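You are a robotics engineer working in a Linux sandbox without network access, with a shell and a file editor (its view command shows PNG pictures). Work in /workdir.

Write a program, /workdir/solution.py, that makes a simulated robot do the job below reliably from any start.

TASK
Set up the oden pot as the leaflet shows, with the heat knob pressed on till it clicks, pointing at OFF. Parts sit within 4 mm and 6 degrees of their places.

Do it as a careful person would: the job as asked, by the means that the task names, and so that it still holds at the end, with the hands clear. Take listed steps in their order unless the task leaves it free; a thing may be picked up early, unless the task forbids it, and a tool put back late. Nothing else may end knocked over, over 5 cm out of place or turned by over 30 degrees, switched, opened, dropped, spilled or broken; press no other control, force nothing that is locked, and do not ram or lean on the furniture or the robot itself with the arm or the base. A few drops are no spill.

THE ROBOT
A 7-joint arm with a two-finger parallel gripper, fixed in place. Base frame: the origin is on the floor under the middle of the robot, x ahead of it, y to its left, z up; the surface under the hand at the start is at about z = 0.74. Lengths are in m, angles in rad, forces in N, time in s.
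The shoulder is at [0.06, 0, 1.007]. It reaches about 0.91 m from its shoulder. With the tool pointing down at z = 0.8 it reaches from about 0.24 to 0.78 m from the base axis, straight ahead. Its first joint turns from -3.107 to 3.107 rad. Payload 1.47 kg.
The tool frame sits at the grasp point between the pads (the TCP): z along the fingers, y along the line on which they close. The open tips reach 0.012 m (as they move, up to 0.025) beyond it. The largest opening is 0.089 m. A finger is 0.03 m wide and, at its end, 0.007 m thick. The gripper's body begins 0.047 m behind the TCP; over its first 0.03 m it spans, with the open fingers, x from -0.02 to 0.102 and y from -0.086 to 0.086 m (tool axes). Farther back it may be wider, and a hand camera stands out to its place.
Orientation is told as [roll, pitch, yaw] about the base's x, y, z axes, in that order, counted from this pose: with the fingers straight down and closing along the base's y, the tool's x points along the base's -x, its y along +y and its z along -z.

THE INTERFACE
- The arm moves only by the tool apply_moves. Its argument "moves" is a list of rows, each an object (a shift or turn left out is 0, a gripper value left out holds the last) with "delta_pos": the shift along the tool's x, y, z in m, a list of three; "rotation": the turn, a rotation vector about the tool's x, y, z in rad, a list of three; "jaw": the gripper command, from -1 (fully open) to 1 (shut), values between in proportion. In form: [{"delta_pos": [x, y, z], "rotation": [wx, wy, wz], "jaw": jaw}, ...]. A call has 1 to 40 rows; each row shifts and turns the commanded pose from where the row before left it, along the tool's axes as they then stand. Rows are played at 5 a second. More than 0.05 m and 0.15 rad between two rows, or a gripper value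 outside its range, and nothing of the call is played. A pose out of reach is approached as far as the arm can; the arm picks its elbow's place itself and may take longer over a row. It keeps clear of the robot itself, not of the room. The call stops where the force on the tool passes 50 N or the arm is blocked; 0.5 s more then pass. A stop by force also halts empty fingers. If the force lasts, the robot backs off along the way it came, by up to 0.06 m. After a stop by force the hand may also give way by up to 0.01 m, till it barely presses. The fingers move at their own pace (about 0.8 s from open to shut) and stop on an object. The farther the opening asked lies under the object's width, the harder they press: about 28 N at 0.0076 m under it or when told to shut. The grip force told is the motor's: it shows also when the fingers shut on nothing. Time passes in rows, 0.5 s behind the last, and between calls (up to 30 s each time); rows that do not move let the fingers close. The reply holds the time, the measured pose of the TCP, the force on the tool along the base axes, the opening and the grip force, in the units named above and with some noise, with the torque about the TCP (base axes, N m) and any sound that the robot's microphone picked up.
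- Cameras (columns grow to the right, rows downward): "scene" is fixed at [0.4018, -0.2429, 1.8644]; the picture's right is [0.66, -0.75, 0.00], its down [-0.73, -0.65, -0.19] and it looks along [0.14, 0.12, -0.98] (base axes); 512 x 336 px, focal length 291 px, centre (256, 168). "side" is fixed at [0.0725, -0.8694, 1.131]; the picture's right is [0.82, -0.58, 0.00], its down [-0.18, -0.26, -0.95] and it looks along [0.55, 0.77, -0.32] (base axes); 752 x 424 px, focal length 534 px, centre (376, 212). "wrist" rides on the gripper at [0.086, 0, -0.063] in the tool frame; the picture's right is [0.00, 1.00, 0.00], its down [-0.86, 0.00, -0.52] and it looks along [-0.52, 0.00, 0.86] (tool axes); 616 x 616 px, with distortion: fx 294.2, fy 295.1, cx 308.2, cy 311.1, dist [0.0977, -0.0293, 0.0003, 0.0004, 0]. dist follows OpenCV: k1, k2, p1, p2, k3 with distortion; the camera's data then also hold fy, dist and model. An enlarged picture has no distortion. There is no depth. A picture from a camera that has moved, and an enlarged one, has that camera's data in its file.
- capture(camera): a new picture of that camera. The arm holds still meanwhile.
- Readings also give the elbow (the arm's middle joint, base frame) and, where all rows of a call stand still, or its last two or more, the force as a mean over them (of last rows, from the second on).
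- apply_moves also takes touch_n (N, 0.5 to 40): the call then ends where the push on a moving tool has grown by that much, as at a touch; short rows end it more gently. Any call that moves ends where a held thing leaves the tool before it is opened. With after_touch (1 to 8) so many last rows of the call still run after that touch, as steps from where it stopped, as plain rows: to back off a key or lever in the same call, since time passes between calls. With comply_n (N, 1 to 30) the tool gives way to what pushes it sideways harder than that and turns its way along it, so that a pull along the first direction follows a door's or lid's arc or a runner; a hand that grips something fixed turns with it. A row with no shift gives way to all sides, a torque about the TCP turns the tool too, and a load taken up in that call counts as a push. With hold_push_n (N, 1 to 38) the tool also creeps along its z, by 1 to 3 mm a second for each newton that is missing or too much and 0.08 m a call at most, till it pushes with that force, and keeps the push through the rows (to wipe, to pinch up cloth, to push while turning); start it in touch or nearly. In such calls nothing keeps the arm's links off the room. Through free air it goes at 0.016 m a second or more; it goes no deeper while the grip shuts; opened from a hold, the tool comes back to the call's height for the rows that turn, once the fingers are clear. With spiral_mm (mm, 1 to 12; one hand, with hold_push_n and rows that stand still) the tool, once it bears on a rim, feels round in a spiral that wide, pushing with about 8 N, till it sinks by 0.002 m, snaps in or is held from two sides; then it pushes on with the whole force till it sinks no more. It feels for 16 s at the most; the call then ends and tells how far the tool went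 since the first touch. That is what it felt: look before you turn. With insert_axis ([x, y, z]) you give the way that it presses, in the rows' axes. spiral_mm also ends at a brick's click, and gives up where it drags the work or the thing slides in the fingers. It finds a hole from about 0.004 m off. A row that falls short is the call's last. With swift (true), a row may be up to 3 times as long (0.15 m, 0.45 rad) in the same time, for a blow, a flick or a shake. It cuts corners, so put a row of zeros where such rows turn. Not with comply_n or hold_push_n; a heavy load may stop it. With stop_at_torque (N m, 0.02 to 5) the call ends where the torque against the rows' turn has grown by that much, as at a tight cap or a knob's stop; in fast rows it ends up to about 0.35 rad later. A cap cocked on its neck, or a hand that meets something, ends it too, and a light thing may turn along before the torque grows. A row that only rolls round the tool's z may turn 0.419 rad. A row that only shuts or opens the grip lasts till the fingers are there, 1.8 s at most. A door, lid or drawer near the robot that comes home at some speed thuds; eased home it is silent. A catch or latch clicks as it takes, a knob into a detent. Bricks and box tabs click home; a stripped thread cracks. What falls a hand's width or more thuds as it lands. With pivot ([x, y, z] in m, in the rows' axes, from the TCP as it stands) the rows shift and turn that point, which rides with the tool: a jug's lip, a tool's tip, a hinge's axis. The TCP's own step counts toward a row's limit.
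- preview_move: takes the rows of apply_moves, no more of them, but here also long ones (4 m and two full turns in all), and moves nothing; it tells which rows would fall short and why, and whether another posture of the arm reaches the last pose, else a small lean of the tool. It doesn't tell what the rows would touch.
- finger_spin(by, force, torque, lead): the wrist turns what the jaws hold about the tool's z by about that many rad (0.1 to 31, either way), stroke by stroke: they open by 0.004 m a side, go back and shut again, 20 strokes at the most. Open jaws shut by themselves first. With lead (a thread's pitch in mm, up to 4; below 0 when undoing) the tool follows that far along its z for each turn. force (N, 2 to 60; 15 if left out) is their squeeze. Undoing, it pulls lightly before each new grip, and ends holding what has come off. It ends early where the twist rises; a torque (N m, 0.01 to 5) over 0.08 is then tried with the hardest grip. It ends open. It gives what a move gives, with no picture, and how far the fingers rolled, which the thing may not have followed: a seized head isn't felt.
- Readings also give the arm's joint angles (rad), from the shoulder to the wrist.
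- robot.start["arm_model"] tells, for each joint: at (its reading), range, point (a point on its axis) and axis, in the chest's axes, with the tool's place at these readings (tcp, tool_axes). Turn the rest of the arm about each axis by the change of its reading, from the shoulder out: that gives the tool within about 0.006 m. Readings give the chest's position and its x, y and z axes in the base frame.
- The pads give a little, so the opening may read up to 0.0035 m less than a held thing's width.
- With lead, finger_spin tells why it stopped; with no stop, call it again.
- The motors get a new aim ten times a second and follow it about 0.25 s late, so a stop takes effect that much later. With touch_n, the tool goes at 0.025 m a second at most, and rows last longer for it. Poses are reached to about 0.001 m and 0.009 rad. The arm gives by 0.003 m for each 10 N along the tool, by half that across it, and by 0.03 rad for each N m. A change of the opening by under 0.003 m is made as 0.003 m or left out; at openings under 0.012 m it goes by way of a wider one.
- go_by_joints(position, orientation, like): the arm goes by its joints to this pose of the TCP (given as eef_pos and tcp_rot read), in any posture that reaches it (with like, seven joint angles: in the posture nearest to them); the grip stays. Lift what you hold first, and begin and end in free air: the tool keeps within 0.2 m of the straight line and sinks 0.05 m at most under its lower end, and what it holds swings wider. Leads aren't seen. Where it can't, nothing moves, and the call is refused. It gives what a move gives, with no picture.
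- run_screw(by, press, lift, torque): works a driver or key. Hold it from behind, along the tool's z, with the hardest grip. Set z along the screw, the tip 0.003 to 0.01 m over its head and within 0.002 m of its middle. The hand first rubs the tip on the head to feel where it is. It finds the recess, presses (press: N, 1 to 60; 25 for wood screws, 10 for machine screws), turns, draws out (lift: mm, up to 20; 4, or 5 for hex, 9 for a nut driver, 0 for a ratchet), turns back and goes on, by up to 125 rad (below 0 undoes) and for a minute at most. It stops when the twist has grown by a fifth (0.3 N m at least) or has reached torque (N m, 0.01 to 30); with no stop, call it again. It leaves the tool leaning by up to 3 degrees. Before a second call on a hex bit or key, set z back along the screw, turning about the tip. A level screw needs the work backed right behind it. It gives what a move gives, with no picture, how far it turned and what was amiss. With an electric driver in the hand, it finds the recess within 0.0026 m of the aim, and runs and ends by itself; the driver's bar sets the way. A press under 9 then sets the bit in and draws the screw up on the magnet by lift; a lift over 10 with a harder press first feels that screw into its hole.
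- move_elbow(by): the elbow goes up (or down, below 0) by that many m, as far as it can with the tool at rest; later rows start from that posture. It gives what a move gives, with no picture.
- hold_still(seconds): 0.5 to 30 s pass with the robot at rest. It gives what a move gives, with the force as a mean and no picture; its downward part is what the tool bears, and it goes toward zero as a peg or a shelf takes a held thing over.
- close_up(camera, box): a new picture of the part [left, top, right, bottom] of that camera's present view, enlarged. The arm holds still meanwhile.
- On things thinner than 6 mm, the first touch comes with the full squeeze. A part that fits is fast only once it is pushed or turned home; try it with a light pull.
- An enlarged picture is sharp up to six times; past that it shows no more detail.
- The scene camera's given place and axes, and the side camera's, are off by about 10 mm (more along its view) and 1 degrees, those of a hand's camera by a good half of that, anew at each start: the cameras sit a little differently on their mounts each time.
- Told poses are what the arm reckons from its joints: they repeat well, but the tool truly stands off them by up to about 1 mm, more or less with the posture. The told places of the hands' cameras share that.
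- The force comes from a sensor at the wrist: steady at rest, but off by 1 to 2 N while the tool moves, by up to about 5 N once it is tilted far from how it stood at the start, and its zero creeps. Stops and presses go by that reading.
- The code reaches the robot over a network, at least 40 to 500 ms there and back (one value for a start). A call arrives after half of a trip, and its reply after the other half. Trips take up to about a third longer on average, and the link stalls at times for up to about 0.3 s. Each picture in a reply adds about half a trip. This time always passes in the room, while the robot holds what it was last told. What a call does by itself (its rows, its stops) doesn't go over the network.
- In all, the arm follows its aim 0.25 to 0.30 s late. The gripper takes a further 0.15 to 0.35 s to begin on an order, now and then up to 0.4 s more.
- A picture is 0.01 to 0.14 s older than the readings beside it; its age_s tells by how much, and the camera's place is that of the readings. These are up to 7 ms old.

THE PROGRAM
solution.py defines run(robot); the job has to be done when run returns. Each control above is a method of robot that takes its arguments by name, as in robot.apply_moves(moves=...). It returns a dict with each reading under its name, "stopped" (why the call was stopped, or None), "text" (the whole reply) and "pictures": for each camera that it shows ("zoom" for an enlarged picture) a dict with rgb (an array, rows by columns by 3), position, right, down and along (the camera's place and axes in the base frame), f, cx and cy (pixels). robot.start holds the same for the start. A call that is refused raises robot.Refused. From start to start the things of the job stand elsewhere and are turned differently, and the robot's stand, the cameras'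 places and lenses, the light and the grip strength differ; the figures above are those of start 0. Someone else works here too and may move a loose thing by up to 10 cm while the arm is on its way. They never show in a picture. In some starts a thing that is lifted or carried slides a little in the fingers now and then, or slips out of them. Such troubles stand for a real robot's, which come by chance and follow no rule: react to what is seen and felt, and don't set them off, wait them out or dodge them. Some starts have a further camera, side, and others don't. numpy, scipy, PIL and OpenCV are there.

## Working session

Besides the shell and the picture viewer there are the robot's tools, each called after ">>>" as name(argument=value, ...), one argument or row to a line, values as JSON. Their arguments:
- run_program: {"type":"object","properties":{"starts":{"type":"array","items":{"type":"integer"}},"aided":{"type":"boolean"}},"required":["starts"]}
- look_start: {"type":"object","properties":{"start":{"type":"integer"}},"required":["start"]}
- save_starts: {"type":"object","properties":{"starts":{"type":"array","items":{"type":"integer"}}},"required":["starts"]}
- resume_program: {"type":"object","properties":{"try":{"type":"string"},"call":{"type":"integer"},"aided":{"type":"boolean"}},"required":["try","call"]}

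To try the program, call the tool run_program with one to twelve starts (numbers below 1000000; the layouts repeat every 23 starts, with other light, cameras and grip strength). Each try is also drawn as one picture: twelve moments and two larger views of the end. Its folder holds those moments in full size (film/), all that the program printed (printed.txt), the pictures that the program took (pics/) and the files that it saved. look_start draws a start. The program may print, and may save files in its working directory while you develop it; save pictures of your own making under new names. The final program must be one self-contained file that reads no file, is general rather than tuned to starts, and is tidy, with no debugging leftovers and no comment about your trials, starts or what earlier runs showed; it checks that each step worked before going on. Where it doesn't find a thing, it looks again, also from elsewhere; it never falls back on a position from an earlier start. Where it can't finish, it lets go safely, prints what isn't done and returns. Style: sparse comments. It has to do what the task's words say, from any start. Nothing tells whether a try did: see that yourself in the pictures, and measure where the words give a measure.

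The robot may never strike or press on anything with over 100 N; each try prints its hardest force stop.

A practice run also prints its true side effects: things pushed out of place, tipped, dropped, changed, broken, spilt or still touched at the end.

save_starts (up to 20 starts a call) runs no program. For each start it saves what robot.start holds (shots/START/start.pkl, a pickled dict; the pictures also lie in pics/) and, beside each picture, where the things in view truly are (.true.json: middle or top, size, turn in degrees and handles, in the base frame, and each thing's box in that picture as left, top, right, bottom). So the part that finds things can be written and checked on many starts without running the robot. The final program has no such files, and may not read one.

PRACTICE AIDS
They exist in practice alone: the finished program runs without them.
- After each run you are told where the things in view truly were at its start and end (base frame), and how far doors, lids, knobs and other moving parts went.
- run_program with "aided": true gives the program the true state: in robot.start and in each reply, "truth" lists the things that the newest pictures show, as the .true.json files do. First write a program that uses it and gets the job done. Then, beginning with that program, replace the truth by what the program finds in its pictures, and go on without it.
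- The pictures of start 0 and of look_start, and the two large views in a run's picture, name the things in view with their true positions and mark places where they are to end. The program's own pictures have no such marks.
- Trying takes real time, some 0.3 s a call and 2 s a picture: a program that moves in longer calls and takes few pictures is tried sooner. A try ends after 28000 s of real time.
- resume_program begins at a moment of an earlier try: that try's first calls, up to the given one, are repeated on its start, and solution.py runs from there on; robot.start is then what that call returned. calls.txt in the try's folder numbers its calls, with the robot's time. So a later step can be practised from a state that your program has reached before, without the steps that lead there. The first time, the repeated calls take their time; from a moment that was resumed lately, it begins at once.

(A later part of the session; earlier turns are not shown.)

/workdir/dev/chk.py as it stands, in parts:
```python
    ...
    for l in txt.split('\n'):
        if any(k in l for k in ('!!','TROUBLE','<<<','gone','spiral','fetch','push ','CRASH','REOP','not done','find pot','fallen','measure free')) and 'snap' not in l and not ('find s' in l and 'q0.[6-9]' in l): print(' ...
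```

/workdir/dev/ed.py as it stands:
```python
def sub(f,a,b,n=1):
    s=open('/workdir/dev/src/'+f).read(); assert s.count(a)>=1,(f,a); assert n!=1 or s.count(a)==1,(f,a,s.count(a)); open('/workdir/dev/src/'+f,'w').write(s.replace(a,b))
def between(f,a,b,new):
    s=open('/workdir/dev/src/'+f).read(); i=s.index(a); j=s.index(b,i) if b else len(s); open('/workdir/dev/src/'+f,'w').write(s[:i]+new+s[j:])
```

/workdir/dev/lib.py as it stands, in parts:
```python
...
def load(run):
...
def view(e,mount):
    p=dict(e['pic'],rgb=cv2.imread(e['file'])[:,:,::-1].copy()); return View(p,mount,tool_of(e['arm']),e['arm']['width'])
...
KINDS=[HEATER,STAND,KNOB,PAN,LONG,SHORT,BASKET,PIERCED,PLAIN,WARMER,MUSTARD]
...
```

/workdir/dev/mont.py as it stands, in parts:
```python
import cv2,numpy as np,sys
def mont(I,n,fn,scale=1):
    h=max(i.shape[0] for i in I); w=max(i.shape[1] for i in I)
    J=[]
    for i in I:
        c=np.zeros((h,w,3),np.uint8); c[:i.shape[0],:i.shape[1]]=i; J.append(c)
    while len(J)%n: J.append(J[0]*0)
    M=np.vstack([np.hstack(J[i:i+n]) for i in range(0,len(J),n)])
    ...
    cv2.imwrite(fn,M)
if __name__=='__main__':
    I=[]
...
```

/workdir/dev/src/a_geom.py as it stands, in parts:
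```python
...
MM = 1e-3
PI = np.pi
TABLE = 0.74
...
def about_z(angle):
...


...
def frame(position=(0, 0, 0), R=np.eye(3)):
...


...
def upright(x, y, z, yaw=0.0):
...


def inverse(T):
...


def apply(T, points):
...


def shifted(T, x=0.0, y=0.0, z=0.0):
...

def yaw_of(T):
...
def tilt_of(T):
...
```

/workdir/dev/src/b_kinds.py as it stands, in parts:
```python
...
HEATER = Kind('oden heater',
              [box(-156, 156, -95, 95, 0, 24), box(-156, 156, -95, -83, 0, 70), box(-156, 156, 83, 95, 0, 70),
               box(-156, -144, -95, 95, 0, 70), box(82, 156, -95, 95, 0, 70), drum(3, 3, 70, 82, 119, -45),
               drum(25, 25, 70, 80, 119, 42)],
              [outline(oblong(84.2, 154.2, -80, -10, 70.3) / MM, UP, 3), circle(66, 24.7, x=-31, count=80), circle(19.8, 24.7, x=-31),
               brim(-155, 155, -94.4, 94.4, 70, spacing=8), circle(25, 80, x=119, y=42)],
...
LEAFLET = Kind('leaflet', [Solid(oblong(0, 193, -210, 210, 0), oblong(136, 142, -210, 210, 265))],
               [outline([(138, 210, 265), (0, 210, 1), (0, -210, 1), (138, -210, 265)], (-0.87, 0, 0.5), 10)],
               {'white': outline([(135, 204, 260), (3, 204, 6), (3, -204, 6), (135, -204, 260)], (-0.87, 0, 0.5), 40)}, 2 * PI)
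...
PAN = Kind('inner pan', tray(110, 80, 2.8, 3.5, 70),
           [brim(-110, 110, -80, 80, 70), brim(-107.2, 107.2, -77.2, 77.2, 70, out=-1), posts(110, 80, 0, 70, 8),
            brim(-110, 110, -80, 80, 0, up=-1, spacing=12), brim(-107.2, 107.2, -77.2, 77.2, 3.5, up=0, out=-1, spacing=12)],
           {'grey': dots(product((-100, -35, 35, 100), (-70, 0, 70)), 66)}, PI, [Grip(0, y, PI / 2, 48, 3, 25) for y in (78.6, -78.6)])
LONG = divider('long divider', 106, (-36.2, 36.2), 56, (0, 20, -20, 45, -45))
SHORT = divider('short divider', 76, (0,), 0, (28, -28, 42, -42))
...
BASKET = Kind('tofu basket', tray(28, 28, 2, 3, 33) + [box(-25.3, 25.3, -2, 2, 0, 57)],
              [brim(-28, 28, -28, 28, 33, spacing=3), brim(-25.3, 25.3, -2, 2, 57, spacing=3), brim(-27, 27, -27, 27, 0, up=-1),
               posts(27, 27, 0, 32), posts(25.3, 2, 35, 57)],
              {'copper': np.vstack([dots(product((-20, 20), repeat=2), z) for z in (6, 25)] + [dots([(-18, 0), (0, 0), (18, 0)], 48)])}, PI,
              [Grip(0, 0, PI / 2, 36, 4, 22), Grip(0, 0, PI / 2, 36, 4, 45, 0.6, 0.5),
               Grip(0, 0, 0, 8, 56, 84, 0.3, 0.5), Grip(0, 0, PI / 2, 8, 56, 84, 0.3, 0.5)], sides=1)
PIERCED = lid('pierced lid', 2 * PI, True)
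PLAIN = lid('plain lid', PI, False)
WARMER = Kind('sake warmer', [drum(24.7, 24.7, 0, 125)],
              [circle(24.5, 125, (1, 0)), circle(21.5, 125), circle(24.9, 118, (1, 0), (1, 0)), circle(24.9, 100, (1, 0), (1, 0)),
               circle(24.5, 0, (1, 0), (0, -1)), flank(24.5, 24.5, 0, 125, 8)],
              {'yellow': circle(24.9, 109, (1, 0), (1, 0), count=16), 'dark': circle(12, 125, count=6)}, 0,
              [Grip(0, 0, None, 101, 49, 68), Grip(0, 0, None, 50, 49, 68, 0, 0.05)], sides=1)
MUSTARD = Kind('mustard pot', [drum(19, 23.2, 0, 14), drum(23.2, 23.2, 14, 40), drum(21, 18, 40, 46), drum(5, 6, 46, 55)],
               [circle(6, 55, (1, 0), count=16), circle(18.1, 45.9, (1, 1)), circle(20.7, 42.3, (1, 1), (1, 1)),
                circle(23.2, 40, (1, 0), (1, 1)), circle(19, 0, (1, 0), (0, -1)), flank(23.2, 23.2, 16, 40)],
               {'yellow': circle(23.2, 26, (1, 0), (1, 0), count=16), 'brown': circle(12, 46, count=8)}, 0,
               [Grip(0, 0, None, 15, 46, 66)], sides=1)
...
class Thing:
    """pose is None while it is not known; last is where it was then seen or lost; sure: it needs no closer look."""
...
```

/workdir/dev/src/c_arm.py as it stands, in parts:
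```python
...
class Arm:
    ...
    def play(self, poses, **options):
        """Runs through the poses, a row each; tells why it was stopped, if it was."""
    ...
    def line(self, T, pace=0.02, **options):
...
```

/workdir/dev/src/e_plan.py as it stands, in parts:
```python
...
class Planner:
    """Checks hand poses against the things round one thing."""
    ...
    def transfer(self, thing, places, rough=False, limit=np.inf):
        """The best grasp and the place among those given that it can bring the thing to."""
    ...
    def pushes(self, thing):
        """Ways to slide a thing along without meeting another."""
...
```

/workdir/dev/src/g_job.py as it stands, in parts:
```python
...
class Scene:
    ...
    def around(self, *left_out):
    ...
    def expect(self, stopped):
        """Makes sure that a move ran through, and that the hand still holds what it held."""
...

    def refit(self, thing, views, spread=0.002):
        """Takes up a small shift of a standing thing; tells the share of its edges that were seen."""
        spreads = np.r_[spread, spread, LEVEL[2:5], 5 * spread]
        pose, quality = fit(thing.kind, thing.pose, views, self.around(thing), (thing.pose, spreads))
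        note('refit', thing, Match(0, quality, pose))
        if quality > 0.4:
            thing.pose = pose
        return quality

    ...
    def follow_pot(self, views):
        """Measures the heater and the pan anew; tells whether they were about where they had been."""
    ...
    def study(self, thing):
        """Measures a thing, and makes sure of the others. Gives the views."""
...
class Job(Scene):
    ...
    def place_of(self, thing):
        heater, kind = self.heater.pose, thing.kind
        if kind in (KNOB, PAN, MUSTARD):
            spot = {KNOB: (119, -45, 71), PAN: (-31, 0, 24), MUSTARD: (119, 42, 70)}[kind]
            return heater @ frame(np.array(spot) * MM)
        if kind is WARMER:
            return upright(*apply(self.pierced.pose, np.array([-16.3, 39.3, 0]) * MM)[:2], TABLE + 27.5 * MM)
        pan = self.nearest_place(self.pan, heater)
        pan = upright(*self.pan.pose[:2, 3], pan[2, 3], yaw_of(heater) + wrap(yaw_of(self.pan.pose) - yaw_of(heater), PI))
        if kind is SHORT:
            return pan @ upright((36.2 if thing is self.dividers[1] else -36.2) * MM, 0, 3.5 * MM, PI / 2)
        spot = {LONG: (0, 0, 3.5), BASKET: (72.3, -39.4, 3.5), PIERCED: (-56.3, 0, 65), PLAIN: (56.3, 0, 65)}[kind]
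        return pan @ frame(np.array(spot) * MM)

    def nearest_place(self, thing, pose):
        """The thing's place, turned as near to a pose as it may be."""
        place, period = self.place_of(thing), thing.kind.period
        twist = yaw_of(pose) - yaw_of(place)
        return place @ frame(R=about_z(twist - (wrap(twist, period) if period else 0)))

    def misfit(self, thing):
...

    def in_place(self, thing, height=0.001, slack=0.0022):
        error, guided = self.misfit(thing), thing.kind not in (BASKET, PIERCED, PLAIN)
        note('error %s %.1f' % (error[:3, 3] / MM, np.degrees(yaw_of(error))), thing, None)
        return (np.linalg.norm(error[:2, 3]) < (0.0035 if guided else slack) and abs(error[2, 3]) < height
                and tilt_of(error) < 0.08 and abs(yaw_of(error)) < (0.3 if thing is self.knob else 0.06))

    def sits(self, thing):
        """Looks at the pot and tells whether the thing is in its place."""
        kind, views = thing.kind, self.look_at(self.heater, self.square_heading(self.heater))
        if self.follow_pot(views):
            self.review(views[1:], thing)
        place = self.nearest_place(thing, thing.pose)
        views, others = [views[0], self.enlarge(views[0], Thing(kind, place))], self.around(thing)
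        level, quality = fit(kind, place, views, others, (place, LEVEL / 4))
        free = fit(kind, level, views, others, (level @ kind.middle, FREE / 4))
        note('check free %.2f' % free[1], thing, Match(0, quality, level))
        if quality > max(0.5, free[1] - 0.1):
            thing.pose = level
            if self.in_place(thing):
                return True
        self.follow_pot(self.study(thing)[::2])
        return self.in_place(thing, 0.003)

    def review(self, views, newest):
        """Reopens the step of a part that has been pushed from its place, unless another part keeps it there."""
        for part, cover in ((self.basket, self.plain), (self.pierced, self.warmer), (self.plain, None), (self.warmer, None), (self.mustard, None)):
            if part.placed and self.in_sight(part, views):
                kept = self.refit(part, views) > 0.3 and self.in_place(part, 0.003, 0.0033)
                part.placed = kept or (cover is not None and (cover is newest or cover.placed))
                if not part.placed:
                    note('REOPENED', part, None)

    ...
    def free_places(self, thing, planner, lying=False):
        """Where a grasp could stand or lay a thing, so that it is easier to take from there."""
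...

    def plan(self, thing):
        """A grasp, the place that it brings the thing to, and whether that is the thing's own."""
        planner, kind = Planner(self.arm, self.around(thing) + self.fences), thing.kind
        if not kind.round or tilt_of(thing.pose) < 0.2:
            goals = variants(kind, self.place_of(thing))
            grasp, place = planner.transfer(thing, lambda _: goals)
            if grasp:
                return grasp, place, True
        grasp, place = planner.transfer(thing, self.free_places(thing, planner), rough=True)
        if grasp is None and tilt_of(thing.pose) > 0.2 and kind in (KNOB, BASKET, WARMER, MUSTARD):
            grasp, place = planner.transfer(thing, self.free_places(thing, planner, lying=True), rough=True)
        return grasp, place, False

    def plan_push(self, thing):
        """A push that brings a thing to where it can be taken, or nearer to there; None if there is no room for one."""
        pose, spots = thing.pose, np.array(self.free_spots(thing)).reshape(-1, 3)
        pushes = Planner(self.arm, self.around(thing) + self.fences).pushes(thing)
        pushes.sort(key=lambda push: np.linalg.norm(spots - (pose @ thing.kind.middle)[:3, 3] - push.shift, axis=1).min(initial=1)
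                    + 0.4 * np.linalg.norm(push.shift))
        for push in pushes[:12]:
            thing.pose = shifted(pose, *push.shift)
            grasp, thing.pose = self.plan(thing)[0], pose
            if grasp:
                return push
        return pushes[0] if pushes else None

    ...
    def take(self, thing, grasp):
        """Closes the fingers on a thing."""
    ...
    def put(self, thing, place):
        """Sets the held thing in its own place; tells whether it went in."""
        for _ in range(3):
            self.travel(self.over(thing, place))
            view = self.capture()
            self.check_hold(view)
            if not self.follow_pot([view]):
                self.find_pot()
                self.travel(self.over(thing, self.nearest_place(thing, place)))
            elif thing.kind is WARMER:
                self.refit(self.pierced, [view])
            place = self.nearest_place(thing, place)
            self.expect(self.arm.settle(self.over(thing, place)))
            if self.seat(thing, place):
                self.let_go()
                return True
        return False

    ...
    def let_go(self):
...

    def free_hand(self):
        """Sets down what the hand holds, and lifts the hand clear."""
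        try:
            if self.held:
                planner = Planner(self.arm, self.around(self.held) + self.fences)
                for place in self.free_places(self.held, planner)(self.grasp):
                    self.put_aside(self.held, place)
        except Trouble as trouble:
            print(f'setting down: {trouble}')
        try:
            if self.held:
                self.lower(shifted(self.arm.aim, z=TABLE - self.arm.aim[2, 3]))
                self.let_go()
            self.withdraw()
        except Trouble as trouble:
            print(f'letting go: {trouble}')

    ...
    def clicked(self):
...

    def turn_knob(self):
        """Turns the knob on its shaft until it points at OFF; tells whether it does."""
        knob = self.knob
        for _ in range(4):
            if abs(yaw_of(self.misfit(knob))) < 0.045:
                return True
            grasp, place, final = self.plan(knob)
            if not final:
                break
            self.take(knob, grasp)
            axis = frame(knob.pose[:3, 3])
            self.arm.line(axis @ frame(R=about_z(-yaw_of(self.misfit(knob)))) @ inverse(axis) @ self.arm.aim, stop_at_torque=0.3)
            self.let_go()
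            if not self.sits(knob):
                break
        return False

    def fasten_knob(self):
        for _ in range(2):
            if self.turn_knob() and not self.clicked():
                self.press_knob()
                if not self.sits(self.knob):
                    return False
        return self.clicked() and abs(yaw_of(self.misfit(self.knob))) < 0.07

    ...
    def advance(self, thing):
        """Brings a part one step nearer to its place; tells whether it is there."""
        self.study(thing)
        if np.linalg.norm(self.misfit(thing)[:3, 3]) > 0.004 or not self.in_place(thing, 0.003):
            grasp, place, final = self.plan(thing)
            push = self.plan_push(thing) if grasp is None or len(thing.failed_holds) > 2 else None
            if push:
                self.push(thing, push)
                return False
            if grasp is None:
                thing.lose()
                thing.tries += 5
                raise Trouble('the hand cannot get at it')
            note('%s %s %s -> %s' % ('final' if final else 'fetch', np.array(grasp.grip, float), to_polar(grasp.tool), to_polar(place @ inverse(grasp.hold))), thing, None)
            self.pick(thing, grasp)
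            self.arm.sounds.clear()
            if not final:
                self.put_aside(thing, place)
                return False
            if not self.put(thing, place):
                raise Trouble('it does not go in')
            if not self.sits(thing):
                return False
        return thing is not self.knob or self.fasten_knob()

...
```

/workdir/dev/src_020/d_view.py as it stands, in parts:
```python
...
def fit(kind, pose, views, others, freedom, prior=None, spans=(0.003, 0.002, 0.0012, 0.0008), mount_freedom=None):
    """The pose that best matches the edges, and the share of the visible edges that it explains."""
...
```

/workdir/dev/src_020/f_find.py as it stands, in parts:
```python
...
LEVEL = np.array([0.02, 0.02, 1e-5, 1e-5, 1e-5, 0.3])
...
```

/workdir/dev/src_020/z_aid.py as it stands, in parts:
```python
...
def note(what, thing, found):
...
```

```bash
cd /workdir/dev; cat > t16.py <<'E'
from lib import *
np.set_printoptions(precision=1,suppress=True,linewidth=200)
KN={k.name:k for k in KINDS+[LEAFLET]}
res=[]
for run in sys.argv[1:]:
    P=load(run)
    for i,e in enumerate(P):
        if e['call']!='capture' or 'world' not in e: continue
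        T={t['name']:t for t in e['truth']}
        if 'inner pan' not in T or 'oden heater' not in T or abs(T['inner pan']['centre'][2]-.799)>.0015: continue
        nxt=P[i+1] if i+1<len(P) and P[i+1]['call']=='close_up' else None
        notes=[n for x in (e,nxt) if x for n in x.get('notes',[])]
        if not any(n[0]=='pot' for n in notes): continue
        things=[Thing(KN[n],p) for n,p in e['world']]; H,pan=things[0],things[4]
        views=[view(e,e['mount'])]+([view(nxt,e['mount'])] if nxt else [])
        oth=lambda t:[o for o in things if o is not t and o.pose is not None]
        hp,hq=fit(HEATER,H.pose,views,oth(H),(H.pose,LEVEL*[.15,.15,1,1,1,.05])); ch=hp@inverse(H.pose); H.pose=hp
        for t in things[3:]:
            if t.pose is not None and np.linalg.norm(t.pose[:2,3]-hp[:2,3])<.15: t.pose=ch@t.pose
        R=hp[:2,:2].T; true=R@(np.array(T['inner pan']['centre'][:2])-T['oden heater']['centre'][:2])*1000
        rel=lambda p:R@(p[:2,3]-hp[:2,3])*1000-true
        sp=np.r_[.002,.002,LEVEL[2:5],.01]
        p0,q0=fit(PAN,pan.pose,views,oth(pan),(pan.pose,sp))
        F=[fit(PAN,pan.pose@frame((x,y,0)),views,oth(pan),(pan.pose,sp),pan.pose,spans=(.0015,.001,.0008)) for x,y in product((0,.0018,-.0018),repeat=2)]
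        p1,q1=max(F,key=lambda f:f[1])
        print(run[-3:],e['i'],'sits' if nxt else 'over','hq %.2f'%hq,'prior',rel(pan.pose),'single',rel(p0),'%.2f'%q0,'multi',rel(p1),'%.2f'%q1, 'spread',np.ptp([rel(f[0]) for f in F],axis=0))
E
python t16.py 028_start234 028_start232 028_start231 2>&1
```

```text
234 36 sits hq 0.92 prior [0.5 1.1] single [0.2 0.1] 0.85 multi [0.2 0.1] 0.85 spread [2.  2.8]
234 46 over hq 0.87 prior [-0.1 -0.4] single [ 0.1 -0. ] 0.92 multi [ 0.1 -0. ] 0.92 spread [5.  2.5]
234 47 sits hq 0.92 prior [0.1 0.1] single [ 0.  -0.9] 0.89 multi [ 0.  -0.9] 0.89 spread [1.6 2.8]
234 55 over hq 0.94 prior [ 0.  -0.8] single [-0.2 -0.9] 0.89 multi [-0.2 -0.9] 0.89 spread [4.7 5.5]
234 56 sits hq 0.92 prior [-0.1 -2. ] single [ 0.3 -0.6] 0.90 multi [ 0.3 -0.6] 0.90 spread [3.4 2.8]
234 62 over hq 0.90 prior [ 0.3 -0.6] single [ 0.5 -0.9] 0.93 multi [ 0.5 -0.9] 0.93 spread [4.4 5.5]
234 63 sits hq 0.92 prior [0.5 1.2] single [-0.1  2.3] 0.74 multi [-0.1 -0.4] 0.87 spread [2.7 2.8]
234 77 over hq 0.89 prior [-0.1  2.3] single [-0.3  2.6] 0.65 multi [-0.3 -0.2] 0.93 spread [2.8 2.8]
234 78 sits hq 0.89 prior [-0.3  2.6] single [-0.2  2.4] 0.76 multi [-0.1 -0.4] 0.91 spread [3.9 5.4]
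234 84 over hq 0.52 prior [-0.2  2.2] single [-0.2  2.1] 0.42 multi [-0.1 -0.6] 0.81 spread [0.1 4.1]
234 85 sits hq 0.90 prior [1.9 0.5] single [ 0.4 -0.5] 0.93 multi [ 0.4 -0.5] 0.93 spread [2.6 2.8]
234 91 over hq 0.00 prior [ 0.4 -0.5] single [ 0.4 -0.9] 0.42 multi [ 0.4 -0.9] 0.42 spread [0.  4.2]
234 92 sits hq 0.87 prior [ 0.4 -0.5] single [ 0.4 -0.5] 0.00 multi [ 0.4 -0.5] 0.00 spread [3.6 3.6]
234 104 over hq 0.00 prior [ 0.4 -0.5] single [ 0.4 -1. ] 0.56 multi [ 0.4 -1. ] 0.56 spread [0.  4.5]
234 105 sits hq 0.91 prior [ 0.4 -1. ] single [ 0.4 -1. ] 0.00 multi [ 0.4 -1. ] 0.00 spread [3.6 3.6]
234 111 over hq 0.88 prior [ 0.4 -0.9] single [ 0.4 -0.9] 0.00 multi [ 0.4 -0.9] 0.00 spread [3.6 3.6]
234 112 sits hq 0.92 prior [ 0.4 -1. ] single [ 0.4 -1. ] 0.00 multi [ 0.4 -1. ] 0.00 spread [3.6 3.6]
234 118 over hq 0.80 prior [ 0.4 -1.1] single [ 0.4 -1.1] 0.00 multi [1.  0.4] 0.57 spread [2.7 3.6]
234 119 sits hq 0.90 prior [ 0.4 -1. ] single [ 0.4 -1. ] 0.00 multi [ 0.4 -1. ] 0.00 spread [3.6 3.6]
232 33 sits hq 0.90 prior [-1.   1.5] single [-0.1  0.4] 0.74 multi [-0.1  0.5] 0.75 spread [2.3 2.3]
232 45 over hq 0.86 prior [-0.1  0.2] single [ 0.7 -0.1] 0.87 multi [ 0.7 -0.1] 0.88 spread [2.5 2.7]
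232 46 sits hq 0.94 prior [ 0.7 -0.3] single [ 0.2 -0.1] 0.77 multi [ 0.2 -0.1] 0.77 spread [2.8 5.3]
232 52 over hq 0.74 prior [0.2 0. ] single [-0.1 -0.5] 0.90 multi [-0.1 -0.5] 0.90 spread [2.9 2.6]
232 53 sits hq 0.87 prior [-0.1 -0.7] single [0.  0.1] 0.83 multi [0.  0.1] 0.82 spread [1.3 2.9]
232 59 over hq 0.71 prior [0.  0.2] single [ 0.6 -0.4] 0.89 multi [ 0.6 -0.4] 0.89 spread [2.8 3. ]
232 60 sits hq 0.87 prior [ 0.6 -0.4] single [-0.2 -0.6] 0.84 multi [-0.2 -0.6] 0.84 spread [2.8 5.8]
232 66 over hq 0.93 prior [-0.2 -0.6] single [ 0.2 -0.6] 0.88 multi [ 0.2 -0.5] 0.89 spread [2.8 3.3]
232 67 sits hq 0.86 prior [ 0.2 -0.7] single [-0.   0.2] 0.90 multi [-0.   0.2] 0.90 spread [2.9 2.9]
232 77 over hq 0.70 prior [-0.   0.2] single [0.9 0.2] 0.52 multi [0.9 0.2] 0.52 spread [2.4 0. ]
232 78 sits hq 0.95 prior [0.9 0.2] single [-0.2  0.1] 0.85 multi [-0.2  0.1] 0.85 spread [3.4 5. ]
232 84 over hq 0.84 prior [-0.2  0.3] single [ 0.4 -0.2] 0.84 multi [ 0.4 -0.2] 0.84 spread [3.  1.1]
232 85 sits hq 0.95 prior [0.6 0.4] single [0.6 0.4] 0.00 multi [0.6 0.4] 0.00 spread [3.6 3.8]
232 91 over hq 0.92 prior [0.6 0.5] single [0.6 0.5] 0.00 multi [0.6 0.5] 0.00 spread [3.6 3.6]
232 92 sits hq 0.94 prior [0.6 0.4] single [0.6 0.4] 0.00 multi [0.6 0.4] 0.00 spread [3.2 3.6]
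232 98 over hq 0.78 prior [0.6 0.4] single [0.7 0.3] 0.64 multi [0.7 0.3] 0.64 spread [1.9 4.3]
232 99 sits hq 0.89 prior [0.7 0.3] single [0.7 0.3] 0.00 multi [0.7 0.3] 0.00 spread [3.3 3.9]
231 29 sits hq 0.94 prior [ 1.7 -2. ] single [ 0.9 -0.3] 0.66 multi [ 0.9 -0.3] 0.67 spread [2.8 2.5]
231 35 over hq 0.90 prior [ 0.5 -0.7] single [ 1.  -0.2] 0.89 multi [ 1.  -0.2] 0.89 spread [2.8 2.4]
231 36 sits hq 0.94 prior [ 1.  -0.3] single [0.  0.5] 0.87 multi [0.1 0.5] 0.86 spread [2.9 2.7]
231 42 over hq 0.92 prior [0.  0.4] single [-0.2  0.7] 0.94 multi [-0.2  0.7] 0.94 spread [2.8 2.9]
231 43 sits hq 0.94 prior [-0.2  0.7] single [-0.   0.7] 0.87 multi [-0.   0.7] 0.87 spread [4.8 4.2]
231 49 over hq 0.85 prior [-0.   0.6] single [-0.1  0.6] 0.93 multi [-0.1  0.6] 0.93 spread [5.6 2.7]
231 50 sits hq 0.93 prior [-0.1  0.6] single [-0.   0.7] 0.87 multi [-0.   0.8] 0.87 spread [5.1 4.3]
231 56 over hq 0.83 prior [-0.  1.] single [ 0.2 -0.1] 0.83 multi [ 0.2 -0.1] 0.85 spread [5.6 2.6]
231 57 sits hq 0.91 prior [ 0.2 -0.2] single [-0.2  0.4] 0.92 multi [-0.2  0.4] 0.92 spread [2.9 4.1]
231 63 over hq 0.81 prior [-0.2  0.4] single [ 1.  -0.2] 0.84 multi [ 1.  -0.5] 0.87 spread [2.9 3.1]
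231 64 sits hq 0.95 prior [ 1.  -0.3] single [-0.2  0.9] 0.90 multi [-0.3  0.9] 0.91 spread [3.2 3. ]
231 70 over hq 0.00 prior [-0.2  0.9] single [-0.3  0.6] 0.50 multi [-0.3  0.6] 0.50 spread [0.  3.6]
231 71 sits hq 0.92 prior [-0.3  0.7] single [-0.3  0.7] 0.00 multi [-0.3  0.7] 0.00 spread [3.6 3.8]
231 77 over hq 0.82 prior [-0.3  0.8] single [-0.3  0.8] 0.00 multi [-0.3  0.8] 0.00 spread [2.6 3.6]
231 78 sits hq 0.94 prior [-0.2  0.9] single [-0.2  0.9] 0.00 multi [-0.2  0.9] 0.00 spread [3.6 3.6]
231 88 over hq 0.84 prior [-0.2  1. ] single [-0.2  1. ] 0.00 multi [-0.2  1. ] 0.00 spread [2.  3.6]
231 89 sits hq 0.91 prior [-0.2  0.9] single [-0.2  0.9] 0.00 multi [-0.2  0.9] 0.00 spread [3.6 3.6]
```

```bash
cd /workdir/dev; cat > t17.py <<'E'
from lib import *
np.set_printoptions(precision=1,suppress=True,linewidth=200)
KN={k.name:k for k in KINDS+[LEAFLET]}
res={}
def multi(kind,pose,views,others,sp):
    F=[fit(kind,pose@frame((x,y,0)),views,others,(pose,sp),pose,spans=(.0015,.001,.0008)) for x,y in product((0,.0018,-.0018),repeat=2)]
    return max(F,key=lambda f:f[1]-10*np.linalg.norm((f[0]-pose)[:3,3]))
for run in sys.argv[1:]:
    P=load(run)
    for i,e in enumerate(P):
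        if e['call']!='capture' or 'world' not in e or i+2>=len(P): continue
        ch=[n for n in P[i+2].get('notes',[]) if n[0].startswith('check free')]
        if P[i+2]['call']!='close_up' or not ch: continue
        name=ch[0][1]; kind=KN[name]
        things=[Thing(KN[n],p) for n,p in e['world']]; H=things[0]
        th=min([t for t in things if t.kind is kind and t.pose is not None],key=lambda t:np.linalg.norm((t.pose-ch[0][2])[:3,3]))
        Ht=[t for t in e['truth'] if t['name']=='oden heater'][0]; C=[t for t in e['truth'] if t['name']==name]
        if not C: continue
        t=min(C,key=lambda t:np.linalg.norm(np.array(t['centre'][:2])-th.pose[:2,3]))
        views=[view(x,e['mount']) for x in P[i:i+3]]
        oth=lambda t:[o for o in things if o is not t and o.pose is not None]
        hp,hq=fit(HEATER,H.pose,views[:2],oth(H),(H.pose,LEVEL*[.15,.15,1,1,1,.05])); chg=hp@inverse(H.pose); H.pose=hp
        for x in things[3:]:
            if x.pose is not None and np.linalg.norm(x.pose[:2,3]-hp[:2,3])<.15: x.pose=chg@x.pose
        R=hp[:2,:2].T; true=R@(np.array(t['centre'][:2])-Ht['centre'][:2])*1000
        rel=lambda p:R@(p[:2,3]-hp[:2,3])*1000-true
        if np.linalg.norm(rel(th.pose))>6: continue
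        p0=ch[0][3][2]; st=upright(*th.pose[:2,3],p0[2,3],yaw_of(th.pose))
        p1,q1=multi(kind,st,views[::2],oth(th),LEVEL/4)
        p2,q2=multi(kind,st,views[2:],oth(th),LEVEL/4)
        res.setdefault(name,[]).append([rel(st),rel(p0),rel(p1),rel(p2)])
        if max(np.abs(rel(p0)).max(),np.abs(rel(p1)).max())>1.5: print(run,e['i'],name,'prior',rel(st),'was',rel(p0),'%.2f'%ch[0][3][1],'multi',rel(p1),'%.2f'%q1,'zoom',rel(p2),'%.2f'%q2)
for n,r in res.items():
    r=np.array(r); print(n.ljust(14),len(r),'rms prior/was/multi/zoom',np.round(np.sqrt((r**2).mean(0)),2).tolist())
E
python t17.py $(cd ../runs; ls -d 028_* 017_* 015_* 019_start15 020_start18) 2>&1
```

```text
017_start11 43 short divider prior [ 1.4 -0.7] was [1.1 0.6] 0.69 multi [ 1.1 -2.6] 0.71 zoom [1.1 0.6] 0.76
017_start11 50 short divider prior [ 0.4 -1.6] was [0.3 4.1] 0.41 multi [0.4 0.6] 0.63 zoom [0.4 0.5] 0.87
017_start12 43 short divider prior [ 0.2 -0.2] was [0.1 0.4] 0.68 multi [ 3.1 -1.2] 0.79 zoom [ 3.1 -1. ] 0.80
017_start6 98 sake warmer prior [1.9 2. ] was [1.2 2.1] 0.42 multi [-1.1 -0.3] 0.92 zoom [1.4 1.6] 0.39
019_start15 75 short divider prior [0.3 1.2] was [0.7 1.6] 0.76 multi [0.7 1.6] 0.76 zoom [0.8 1.6] 0.90
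019_start15 95 tofu basket prior [1.4 1. ] was [2.9 3.8] 0.54 multi [-0.   0.8] 0.81 zoom [-0.5  0.5] 0.80
020_start18 106 short divider prior [1.1 0.8] was [0.7 3.4] 0.95 multi [ 0.7 -0.2] 0.96 zoom [ 0.7 -0.3] 0.93
020_start18 152 short divider prior [ 1.3 -0.1] was [ 0.7 -1.4] 0.72 multi [ 0.7 -1.5] 0.72 zoom [ 0.7 -1.6] 0.88
028_start232 53 short divider prior [0.5 0.3] was [0.2 0.8] 0.67 multi [3.4 1. ] 0.86 zoom [0.3 0.6] 0.93
028_start233 62 short divider prior [-1.   2.3] was [-0.6 -0.2] 0.94 multi [-0.6  3.3] 0.94 zoom [-0.6  3.3] 0.93
028_start234 56 short divider prior [-0.4 -3.3] was [-0.1 -0.7] 0.92 multi [-0.1 -4. ] 0.91 zoom [-0.2 -2.2] 0.92
028_start234 63 short divider prior [ 0.9 -0.5] was [ 0.4 -1.8] 0.74 multi [ 0.4 -1.8] 0.76 zoom [ 0.4 -1.8] 0.90
028_start235 61 short divider prior [-1.   0.2] was [-0.5 -1.7] 0.63 multi [-0.5 -1.7] 0.63 zoom [-0.5 -1.7] 0.82
heat knob      26 rms prior/was/multi/zoom [[0.86, 0.73], [0.56, 0.57], [0.56, 0.57], [0.55, 0.56]]
inner pan      12 rms prior/was/multi/zoom [[0.99, 1.38], [0.38, 0.55], [0.38, 0.55], [0.38, 0.55]]
long divider   11 rms prior/was/multi/zoom [[1.18, 0.81], [0.4, 0.54], [0.42, 0.54], [0.39, 0.54]]
short divider  22 rms prior/was/multi/zoom [[0.72, 1.21], [0.54, 1.44], [1.12, 1.55], [0.86, 1.27]]
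tofu basket    12 rms prior/was/multi/zoom [[1.24, 0.87], [0.99, 1.37], [0.56, 0.86], [0.56, 0.8]]
pierced lid    12 rms prior/was/multi/zoom [[1.0, 0.84], [0.49, 0.58], [0.49, 0.59], [0.47, 0.58]]
plain lid      11 rms prior/was/multi/zoom [[1.05, 0.94], [0.48, 0.65], [0.48, 0.65], [0.49, 0.64]]
sake warmer    11 rms prior/was/multi/zoom [[1.17, 1.14], [0.73, 1.07], [0.72, 0.86], [0.76, 0.98]]
mustard pot    11 rms prior/was/multi/zoom [[0.84, 0.65], [0.45, 0.7], [0.44, 0.7], [0.45, 0.69]]
```

```bash
cd /workdir/dev; for r in 028_start231 015_start5 015_start3 017_start11 015_start10 028_start233; do echo $r; python tr.py $r pan | cut -d'|' -f1 | awk '{printf "%s:(%s,%s|%s,%s ", $1,$4,$5,$8,$9} END {print ""}'; grep -E "spiral" ../runs/$r/dev.txt | cut -c1-70; done
```

```text
028_start231
97:(-0.9,2.8|0.1,0.2) 109:(-1.1,1.9|0.6,-0.3) 115:(-1.1,1.7|-0.6,1.1) 140:(-1.1,1.8|-0.1,1.6) 146:(-1.1,1.9|-1.0,2.4) 171:(-1.1,2.0|-1.2,2.7) 176:(-1.1,1.9|-1.1,2.6) 204:(-1.1,2.0|-1.2,2.6) 210:(-1.1,2.0|-1.1,2.7) 236:(-1.1,1.7|-0.9,1.6) 241:(-1.1,1.9|-1.2,2.2) 265:(-1.1,1.8|-0.1,1.6) 271:(-1.1,2.0|-1.3,2.8) 295:(-1.1,2.0|-1.3,2.6) 321:(-1.1,1.9|-1.3,2.6) 327:(-1.1,1.7|-1.3,2.6) 374:(-1.1,1.6|-1.3,2.6) 377:(-1.1,1.7|-1.3,2.6) 
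015_start5
166:(1.0,-1.6|0.5,-0.1) 177:(1.0,-1.6|0.2,0.7) 183:(1.0,-1.6|0.6,-0.6) 208:(1.0,-1.6|-0.0,-0.8) 214:(1.0,-1.6|0.6,-1.1) 237:(1.0,-1.6|-0.2,-1.5) 242:(1.0,-1.6|0.6,-1.3) 256:(1.0,-2.6|0.6,-1.3) 265:(1.0,-1.6|-0.0,-1.9) 270:(1.0,-1.6|0.5,-1.4) 292:(1.0,-2.6|-0.1,-1.8) 298:(1.0,-2.6|0.6,-1.8) 323:(1.0,-2.6|0.1,-1.9) 328:(1.0,-2.6|0.6,-2.0) 351:(1.0,-2.6|0.5,-2.4) 357:(1.0,-2.6|0.6,-2.0) 407:(1.0,-2.6|0.1,-3.1) 412:(1.0,-2.6|0.6,-2.0) 436:(1.0,-2.6|0.7,-2.0) 442:(1.0,-2.6|0.6,-1.8) 464:(1.0,-2.6|0.2,-1.6) 469:(1.0,-2.6|0.1,-1.6) 498:(1.0,-2.6|0.1,-1.9) 575:(1.0,-2.8|0.8,-3.5) 578:(1.0,-2.6|-0.0,-1.7) 
015_start3
94:(1.9,-0.8|0.5,0.3) 105:(1.9,0.5|0.7,0.7) 110:(1.9,0.2|1.9,-0.3) 135:(1.9,0.2|1.6,-0.2) 141:(1.9,0.2|2.0,-0.3) 164:(1.9,0.2|2.0,-0.7) 169:(1.9,0.2|2.2,-0.3) 191:(1.9,-0.8|2.0,-0.6) 196:(1.9,-0.8|2.2,-0.3) 245:(1.9,-0.8|2.7,-0.1) 251:(1.9,-0.8|2.2,-0.3) 276:(1.9,-0.8|1.8,-0.3) 282:(1.9,-0.8|2.0,-0.2) 306:(1.9,0.2|2.0,-0.2) 312:(1.9,0.2|2.1,-0.3) 340:(1.9,0.2|2.0,-0.4) 364:(1.9,0.2|2.5,-0.1) 367:(1.9,0.2|2.2,-0.5) 
017_start11
94:(-0.2,1.4|-0.4,0.5) 110:(-1.7,-1.3|-0.4,-2.5) 116:(-1.7,-1.4|-1.1,-0.1) 139:(-1.7,-1.4|-0.4,-0.4) 145:(-1.7,-1.4|-1.1,-0.0) 168:(-1.6,-0.4|-1.0,-0.2) 173:(-1.6,-0.4|-0.9,0.4) 206:(-1.7,-1.4|-1.3,0.2) 211:(-1.7,-1.4|-1.0,-0.1) 223:(-1.7,-1.6|-0.8,-0.6) 244:(-1.7,-1.7|-0.1,-1.3) 249:(-1.7,-1.6|-1.1,-1.4) 305:(-1.6,-0.5|-0.2,-1.3) 310:(-1.6,-0.6|-1.5,-0.4) 322:(-1.6,-0.7|-1.6,-0.1) 346:(-1.4,0.3|-1.6,-0.1) 354:(-1.4,0.4|-0.4,0.2) 361:(-1.4,0.3|-1.4,0.5) 413:(-1.4,0.4|-1.4,0.5) 418:(-1.4,0.3|-1.4,0.5) 443:(-1.4,0.5|-1.4,0.5) 449:(-1.4,0.4|-1.4,0.5) 481:(-1.4,0.3|-1.4,0.5) 
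101/28 inner pan: spiral [ 1.21  1.76 -0.15] t: 198.8 eef_pos: [0.5418
198/49 short divider: spiral [-0.35  2.9   1.05] t: 363.5 eef_pos: [0.
296/73 pierced lid: spiral [-0.62 -2.61 -0.85] t: 527.7 eef_pos: [0.58
469/117 mustard pot: spiral [-1.81  0.31  0.37] t: 795.1 eef_pos: [0.3
015_start10
116:(-1.0,0.5|-0.1,-0.2) 125:(-1.0,1.5|0.3,0.5) 131:(-1.0,1.5|-0.7,1.1) 154:(-1.0,1.5|-0.7,0.8) 159:(-1.0,1.5|-0.6,1.6) 197:(0.0,1.5|-1.0,1.5) 203:(0.0,1.5|-0.4,1.2) 226:(0.0,1.5|-0.3,0.8) 232:(0.0,1.5|-0.4,1.3) 255:(0.0,1.5|-0.5,0.9) 261:(0.0,1.5|-0.4,1.4) 276:(-1.0,1.5|-0.4,1.4) 287:(0.0,1.5|-0.4,1.1) 293:(0.0,1.5|-0.4,1.4) 317:(0.0,1.5|-0.4,1.1) 323:(0.0,1.5|-0.4,1.3) 346:(0.0,1.5|-0.3,1.4) 351:(0.0,1.5|-0.5,1.4) 380:(0.0,1.5|-0.6,1.4) 409:(0.0,1.5|-0.4,1.4) 433:(0.0,1.6|0.0,2.3) 436:(0.0,1.5|-0.5,1.1) 
028_start233
97:(0.9,0.3|-0.8,0.1) 105:(1.0,1.5|-0.6,0.8) 111:(1.0,1.2|0.6,0.9) 136:(1.0,1.4|0.2,1.7) 142:(1.0,1.2|0.7,0.9) 252:(1.0,1.2|0.6,0.8) 315:(1.0,1.2|0.6,0.9) 378:(1.0,1.2|0.5,1.1) 420:(0.9,0.2|0.5,1.3) 426:(0.9,0.3|0.8,0.3) 448:(0.9,0.2|1.3,0.2) 453:(0.9,0.3|0.7,0.7) 498:(0.9,0.3|1.3,1.3) 505:(0.9,0.2|0.8,0.7) 528:(0.9,0.3|0.1,1.1) 534:(0.9,0.2|0.6,0.8) 555:(0.9,0.2|0.6,0.6) 610:(0.9,0.1|0.6,0.6) 613:(0.9,0.2|0.6,0.6) 
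196/50 short divider: spiral [ 1.2   1.66 67.55] t: 330.0 eef_pos: [0.
223/50 short divider: spiral [-0.1  -1.3  67.25] t: 373.6 eef_pos: [0.
259/51 short divider: spiral [ 1.2  -0.26 67.05] t: 427.3 eef_pos: [0.
286/51 short divider: spiral [-0.9  -1.1  66.55] t: 471.1 eef_pos: [0.
322/52 short divider: spiral [ 0.39  0.67 66.35] t: 525.0 eef_pos: [0.
349/52 short divider: spiral [ 0.4  -0.4  66.15] t: 568.3 eef_pos: [0.
```

```bash
cd /workdir/dev; cp -r src src_028; cat >> src/d_view.py <<'E'

def polish(kind, pose, views, others, spreads):
    """Fits a pose that is nearly right, from several starts: the two edges of a thin wall are easily mixed up."""
    steps = [0] if kind in (LONG, SHORT) else [0, 0.0018, -0.0018]
    fits = [fit(kind, pose @ frame((x, y, 0)), views, others, (pose, spreads), pose, (0.0015, 0.001, 0.0008))
            for x, y in product(steps, repeat=2)]
    return max(fits, key=lambda found: found[1] - 25 * np.linalg.norm((found[0] - pose)[:3, 3]))

E
tail -22 src/d_view.py | head -12; python - <<'E'
from ed import *
f='g_job.py'
sub(f,'''    def refit(self, thing, views, spread=0.002):
        """Takes up a small shift of a standing thing; tells the share of its edges that were seen."""
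        spreads = np.r_[spread, spread, LEVEL[2:5], 5 * spread]
        pose, quality = fit(thing.kind, thing.pose, views, self.around(thing), (thing.pose, spreads))
''','''    def refit(self, thing, views):
        """Takes up a small shift of a standing thing; tells the share of its edges that were seen."""
        pose, quality = polish(thing.kind, thing.pose, views, self.around(thing), LEVEL * [0.1, 0.1, 1, 1, 1, 0.03])
''')
between(f,"        if kind is WARMER:\n            return upright(*apply(self.pierced","    def nearest_place",'''        if kind is WARMER:
            hole, spot = apply(self.pierced.pose, [-16.3 * MM, 39.3 * MM, 0]), apply(heater, [-103.6 * MM, 39.3 * MM, 0])
            return upright(*(hole[:2] + np.clip((spot - hole)[:2] / 2, -0.0007, 0.0007)), TABLE + 27.5 * MM)
        # The pan has some play. The dividers follow it fully, and the looser parts half way.
        share, middle = 1 if kind in (LONG, SHORT) else 0.5, self.place_of(self.pan)
        pan = middle @ upright(*share * (inverse(middle) @ self.pan.pose)[:2, 3], 0, share * yaw_of(self.misfit(self.pan)))
        if kind is SHORT:
            return pan @ upright((36.2 if thing is self.dividers[1] else -36.2) * MM, 0, 3.5 * MM, PI / 2)
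        spot = {LONG: (0, 0, 3.5), BASKET: (72.3, -39.4, 3.5), PIERCED: (-56.3, 0, 65), PLAIN: (56.3, 0, 65)}[kind]
        return pan @ frame(np.array(spot) * MM)

''')
between(f,"    def in_place(self","    def sits(self",'''    def in_place(self, thing, height=0.003):
        error = self.misfit(thing)
        note('error %s %.1f' % (error[:3, 3] / MM, np.degrees(yaw_of(error))), thing, None)
        return (np.linalg.norm(error[:2, 3]) < 0.0035 and abs(error[2, 3]) < height
                and tilt_of(error) < 0.08 and abs(yaw_of(error)) < (0.3 if thing is self.knob else 0.07))

''')
sub(f,"level, quality = fit(kind, place, views, others, (place, LEVEL / 4))","level, quality = polish(kind, place, views, others, LEVEL / 4)")
sub(f,'''            if self.in_place(thing):
                return True
        self.follow_pot(self.study(thing)[::2])
        return self.in_place(thing, 0.003)''','''            if self.in_place(thing):
                return True
        self.follow_pot(self.study(thing)[::2])
        return self.in_place(thing)''')
sub(f,"def in_place(self, thing, height=0.003):","def in_place(self, thing):")
sub(f,"abs(error[2, 3]) < height","abs(error[2, 3]) < 0.003")
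sub(f,"self.in_place(part, 0.003, 0.0033)","self.in_place(part)")
sub(f,"if np.linalg.norm(self.misfit(thing)[:3, 3]) > 0.004 or not self.in_place(thing, 0.003):","if not self.in_place(thing):")
sub(f,'''whether it went in."""
        for _ in range(3):''','''whether it went in."""
        for _ in range(2):''')
between(f,"    def turn_knob(self):","    def fasten_knob",'')
sub(f,"            if self.turn_knob() and not self.clicked():","            if self.true_up(self.knob) and abs(yaw_of(self.misfit(self.knob))) < 0.06 and not self.clicked():")
sub(f,"    def free_hand(self):",'''    def true_up(self, thing):
        """Takes a part again where it sits, and moves it by what it is still off. Tells whether it is in its place."""
        for _ in range(3):
            place, twist = self.nearest_place(thing, thing.pose), -yaw_of(self.misfit(thing))
            shift = (place - thing.pose)[:2, 3] * (thing is not self.knob)
            if np.hypot(np.linalg.norm(shift), twist * max(thing.kind.radius / 2, 0.033)) < 0.0015:
                break
            grasp = self.planner(thing).transfer(thing, lambda _: [place])[0]
            if grasp is None:
                break
            note('true up %s %.1f' % (shift / MM, np.degrees(twist)), thing, None)
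            self.take(thing, grasp)
            axis = frame(thing.pose[:3, 3])
            goal = shifted(axis, *shift) @ frame(R=about_z(twist)) @ inverse(axis) @ self.arm.aim
            self.arm.line(goal, pace=0.001, **{'stop_at_torque': 0.3} if thing is self.knob else {})
            self.expect(None)
            self.let_go()
            if not self.sits(thing):
                return False
        return True

    def free_hand(self):''')
sub(f,"        return thing is not self.knob or self.fasten_knob()","        return self.fasten_knob() if thing is self.knob else thing.kind in (LONG, SHORT, MUSTARD) or self.true_up(thing)")
sub(f,"    def plan(self, thing):",'''    def planner(self, thing):
        return Planner(self.arm, self.around(thing) + self.fences)

    def plan(self, thing):''')
sub(f,"planner, kind = Planner(self.arm, self.around(thing) + self.fences), thing.kind","planner, kind = self.planner(thing), thing.kind")
sub(f,"pushes = Planner(self.arm, self.around(thing) + self.fences).pushes(thing)","pushes = self.planner(thing).pushes(thing)")
sub(f,'''                planner = Planner(self.arm, self.around(self.held) + self.fences)
                for place in self.free_places(self.held, planner)(self.grasp):''','''                for place in self.free_places(self.held, self.planner(self.held))(self.grasp):''')
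E
sed -i "s/'fetch','push '/'fetch','true up','doubted','push '/" chk.py; sh build.sh; grep -n "in_place" src/*.py
```

```text
def fit(kind, pose, views, others, freedom, prior=None, spans=(0.003, 0.002, 0.0012, 0.0008), mount_freedom=None):
    """The pose that best matches the edges, and the share of the visible edges that it explains."""
    prior = pose if prior is None else prior
    for span in spans:
        sights = sights_of(kind, pose, views, others, span)
        if not sights:
            return pose, 0.0
        pose = adjust(pose, sights, prior, freedom, span, mount_freedom)
    hits = [(abs(miss) < 1.5 * noise) & (sight.contrast > 0.3) for sight in sights for miss, noise, _ in [misses(sight, pose)]]
    return pose, np.concatenate(hits).sum() / (sum(map(len, hits)) + 10)
src/g_job.py:392:    def in_place(self, thing):
src/g_job.py:410:            if self.in_place(thing):
src/g_job.py:413:        return self.in_place(thing)
src/g_job.py:419:                kept = self.refit(part, views) > 0.3 and self.in_place(part)
src/g_job.py:733:        if not self.in_place(thing):
```

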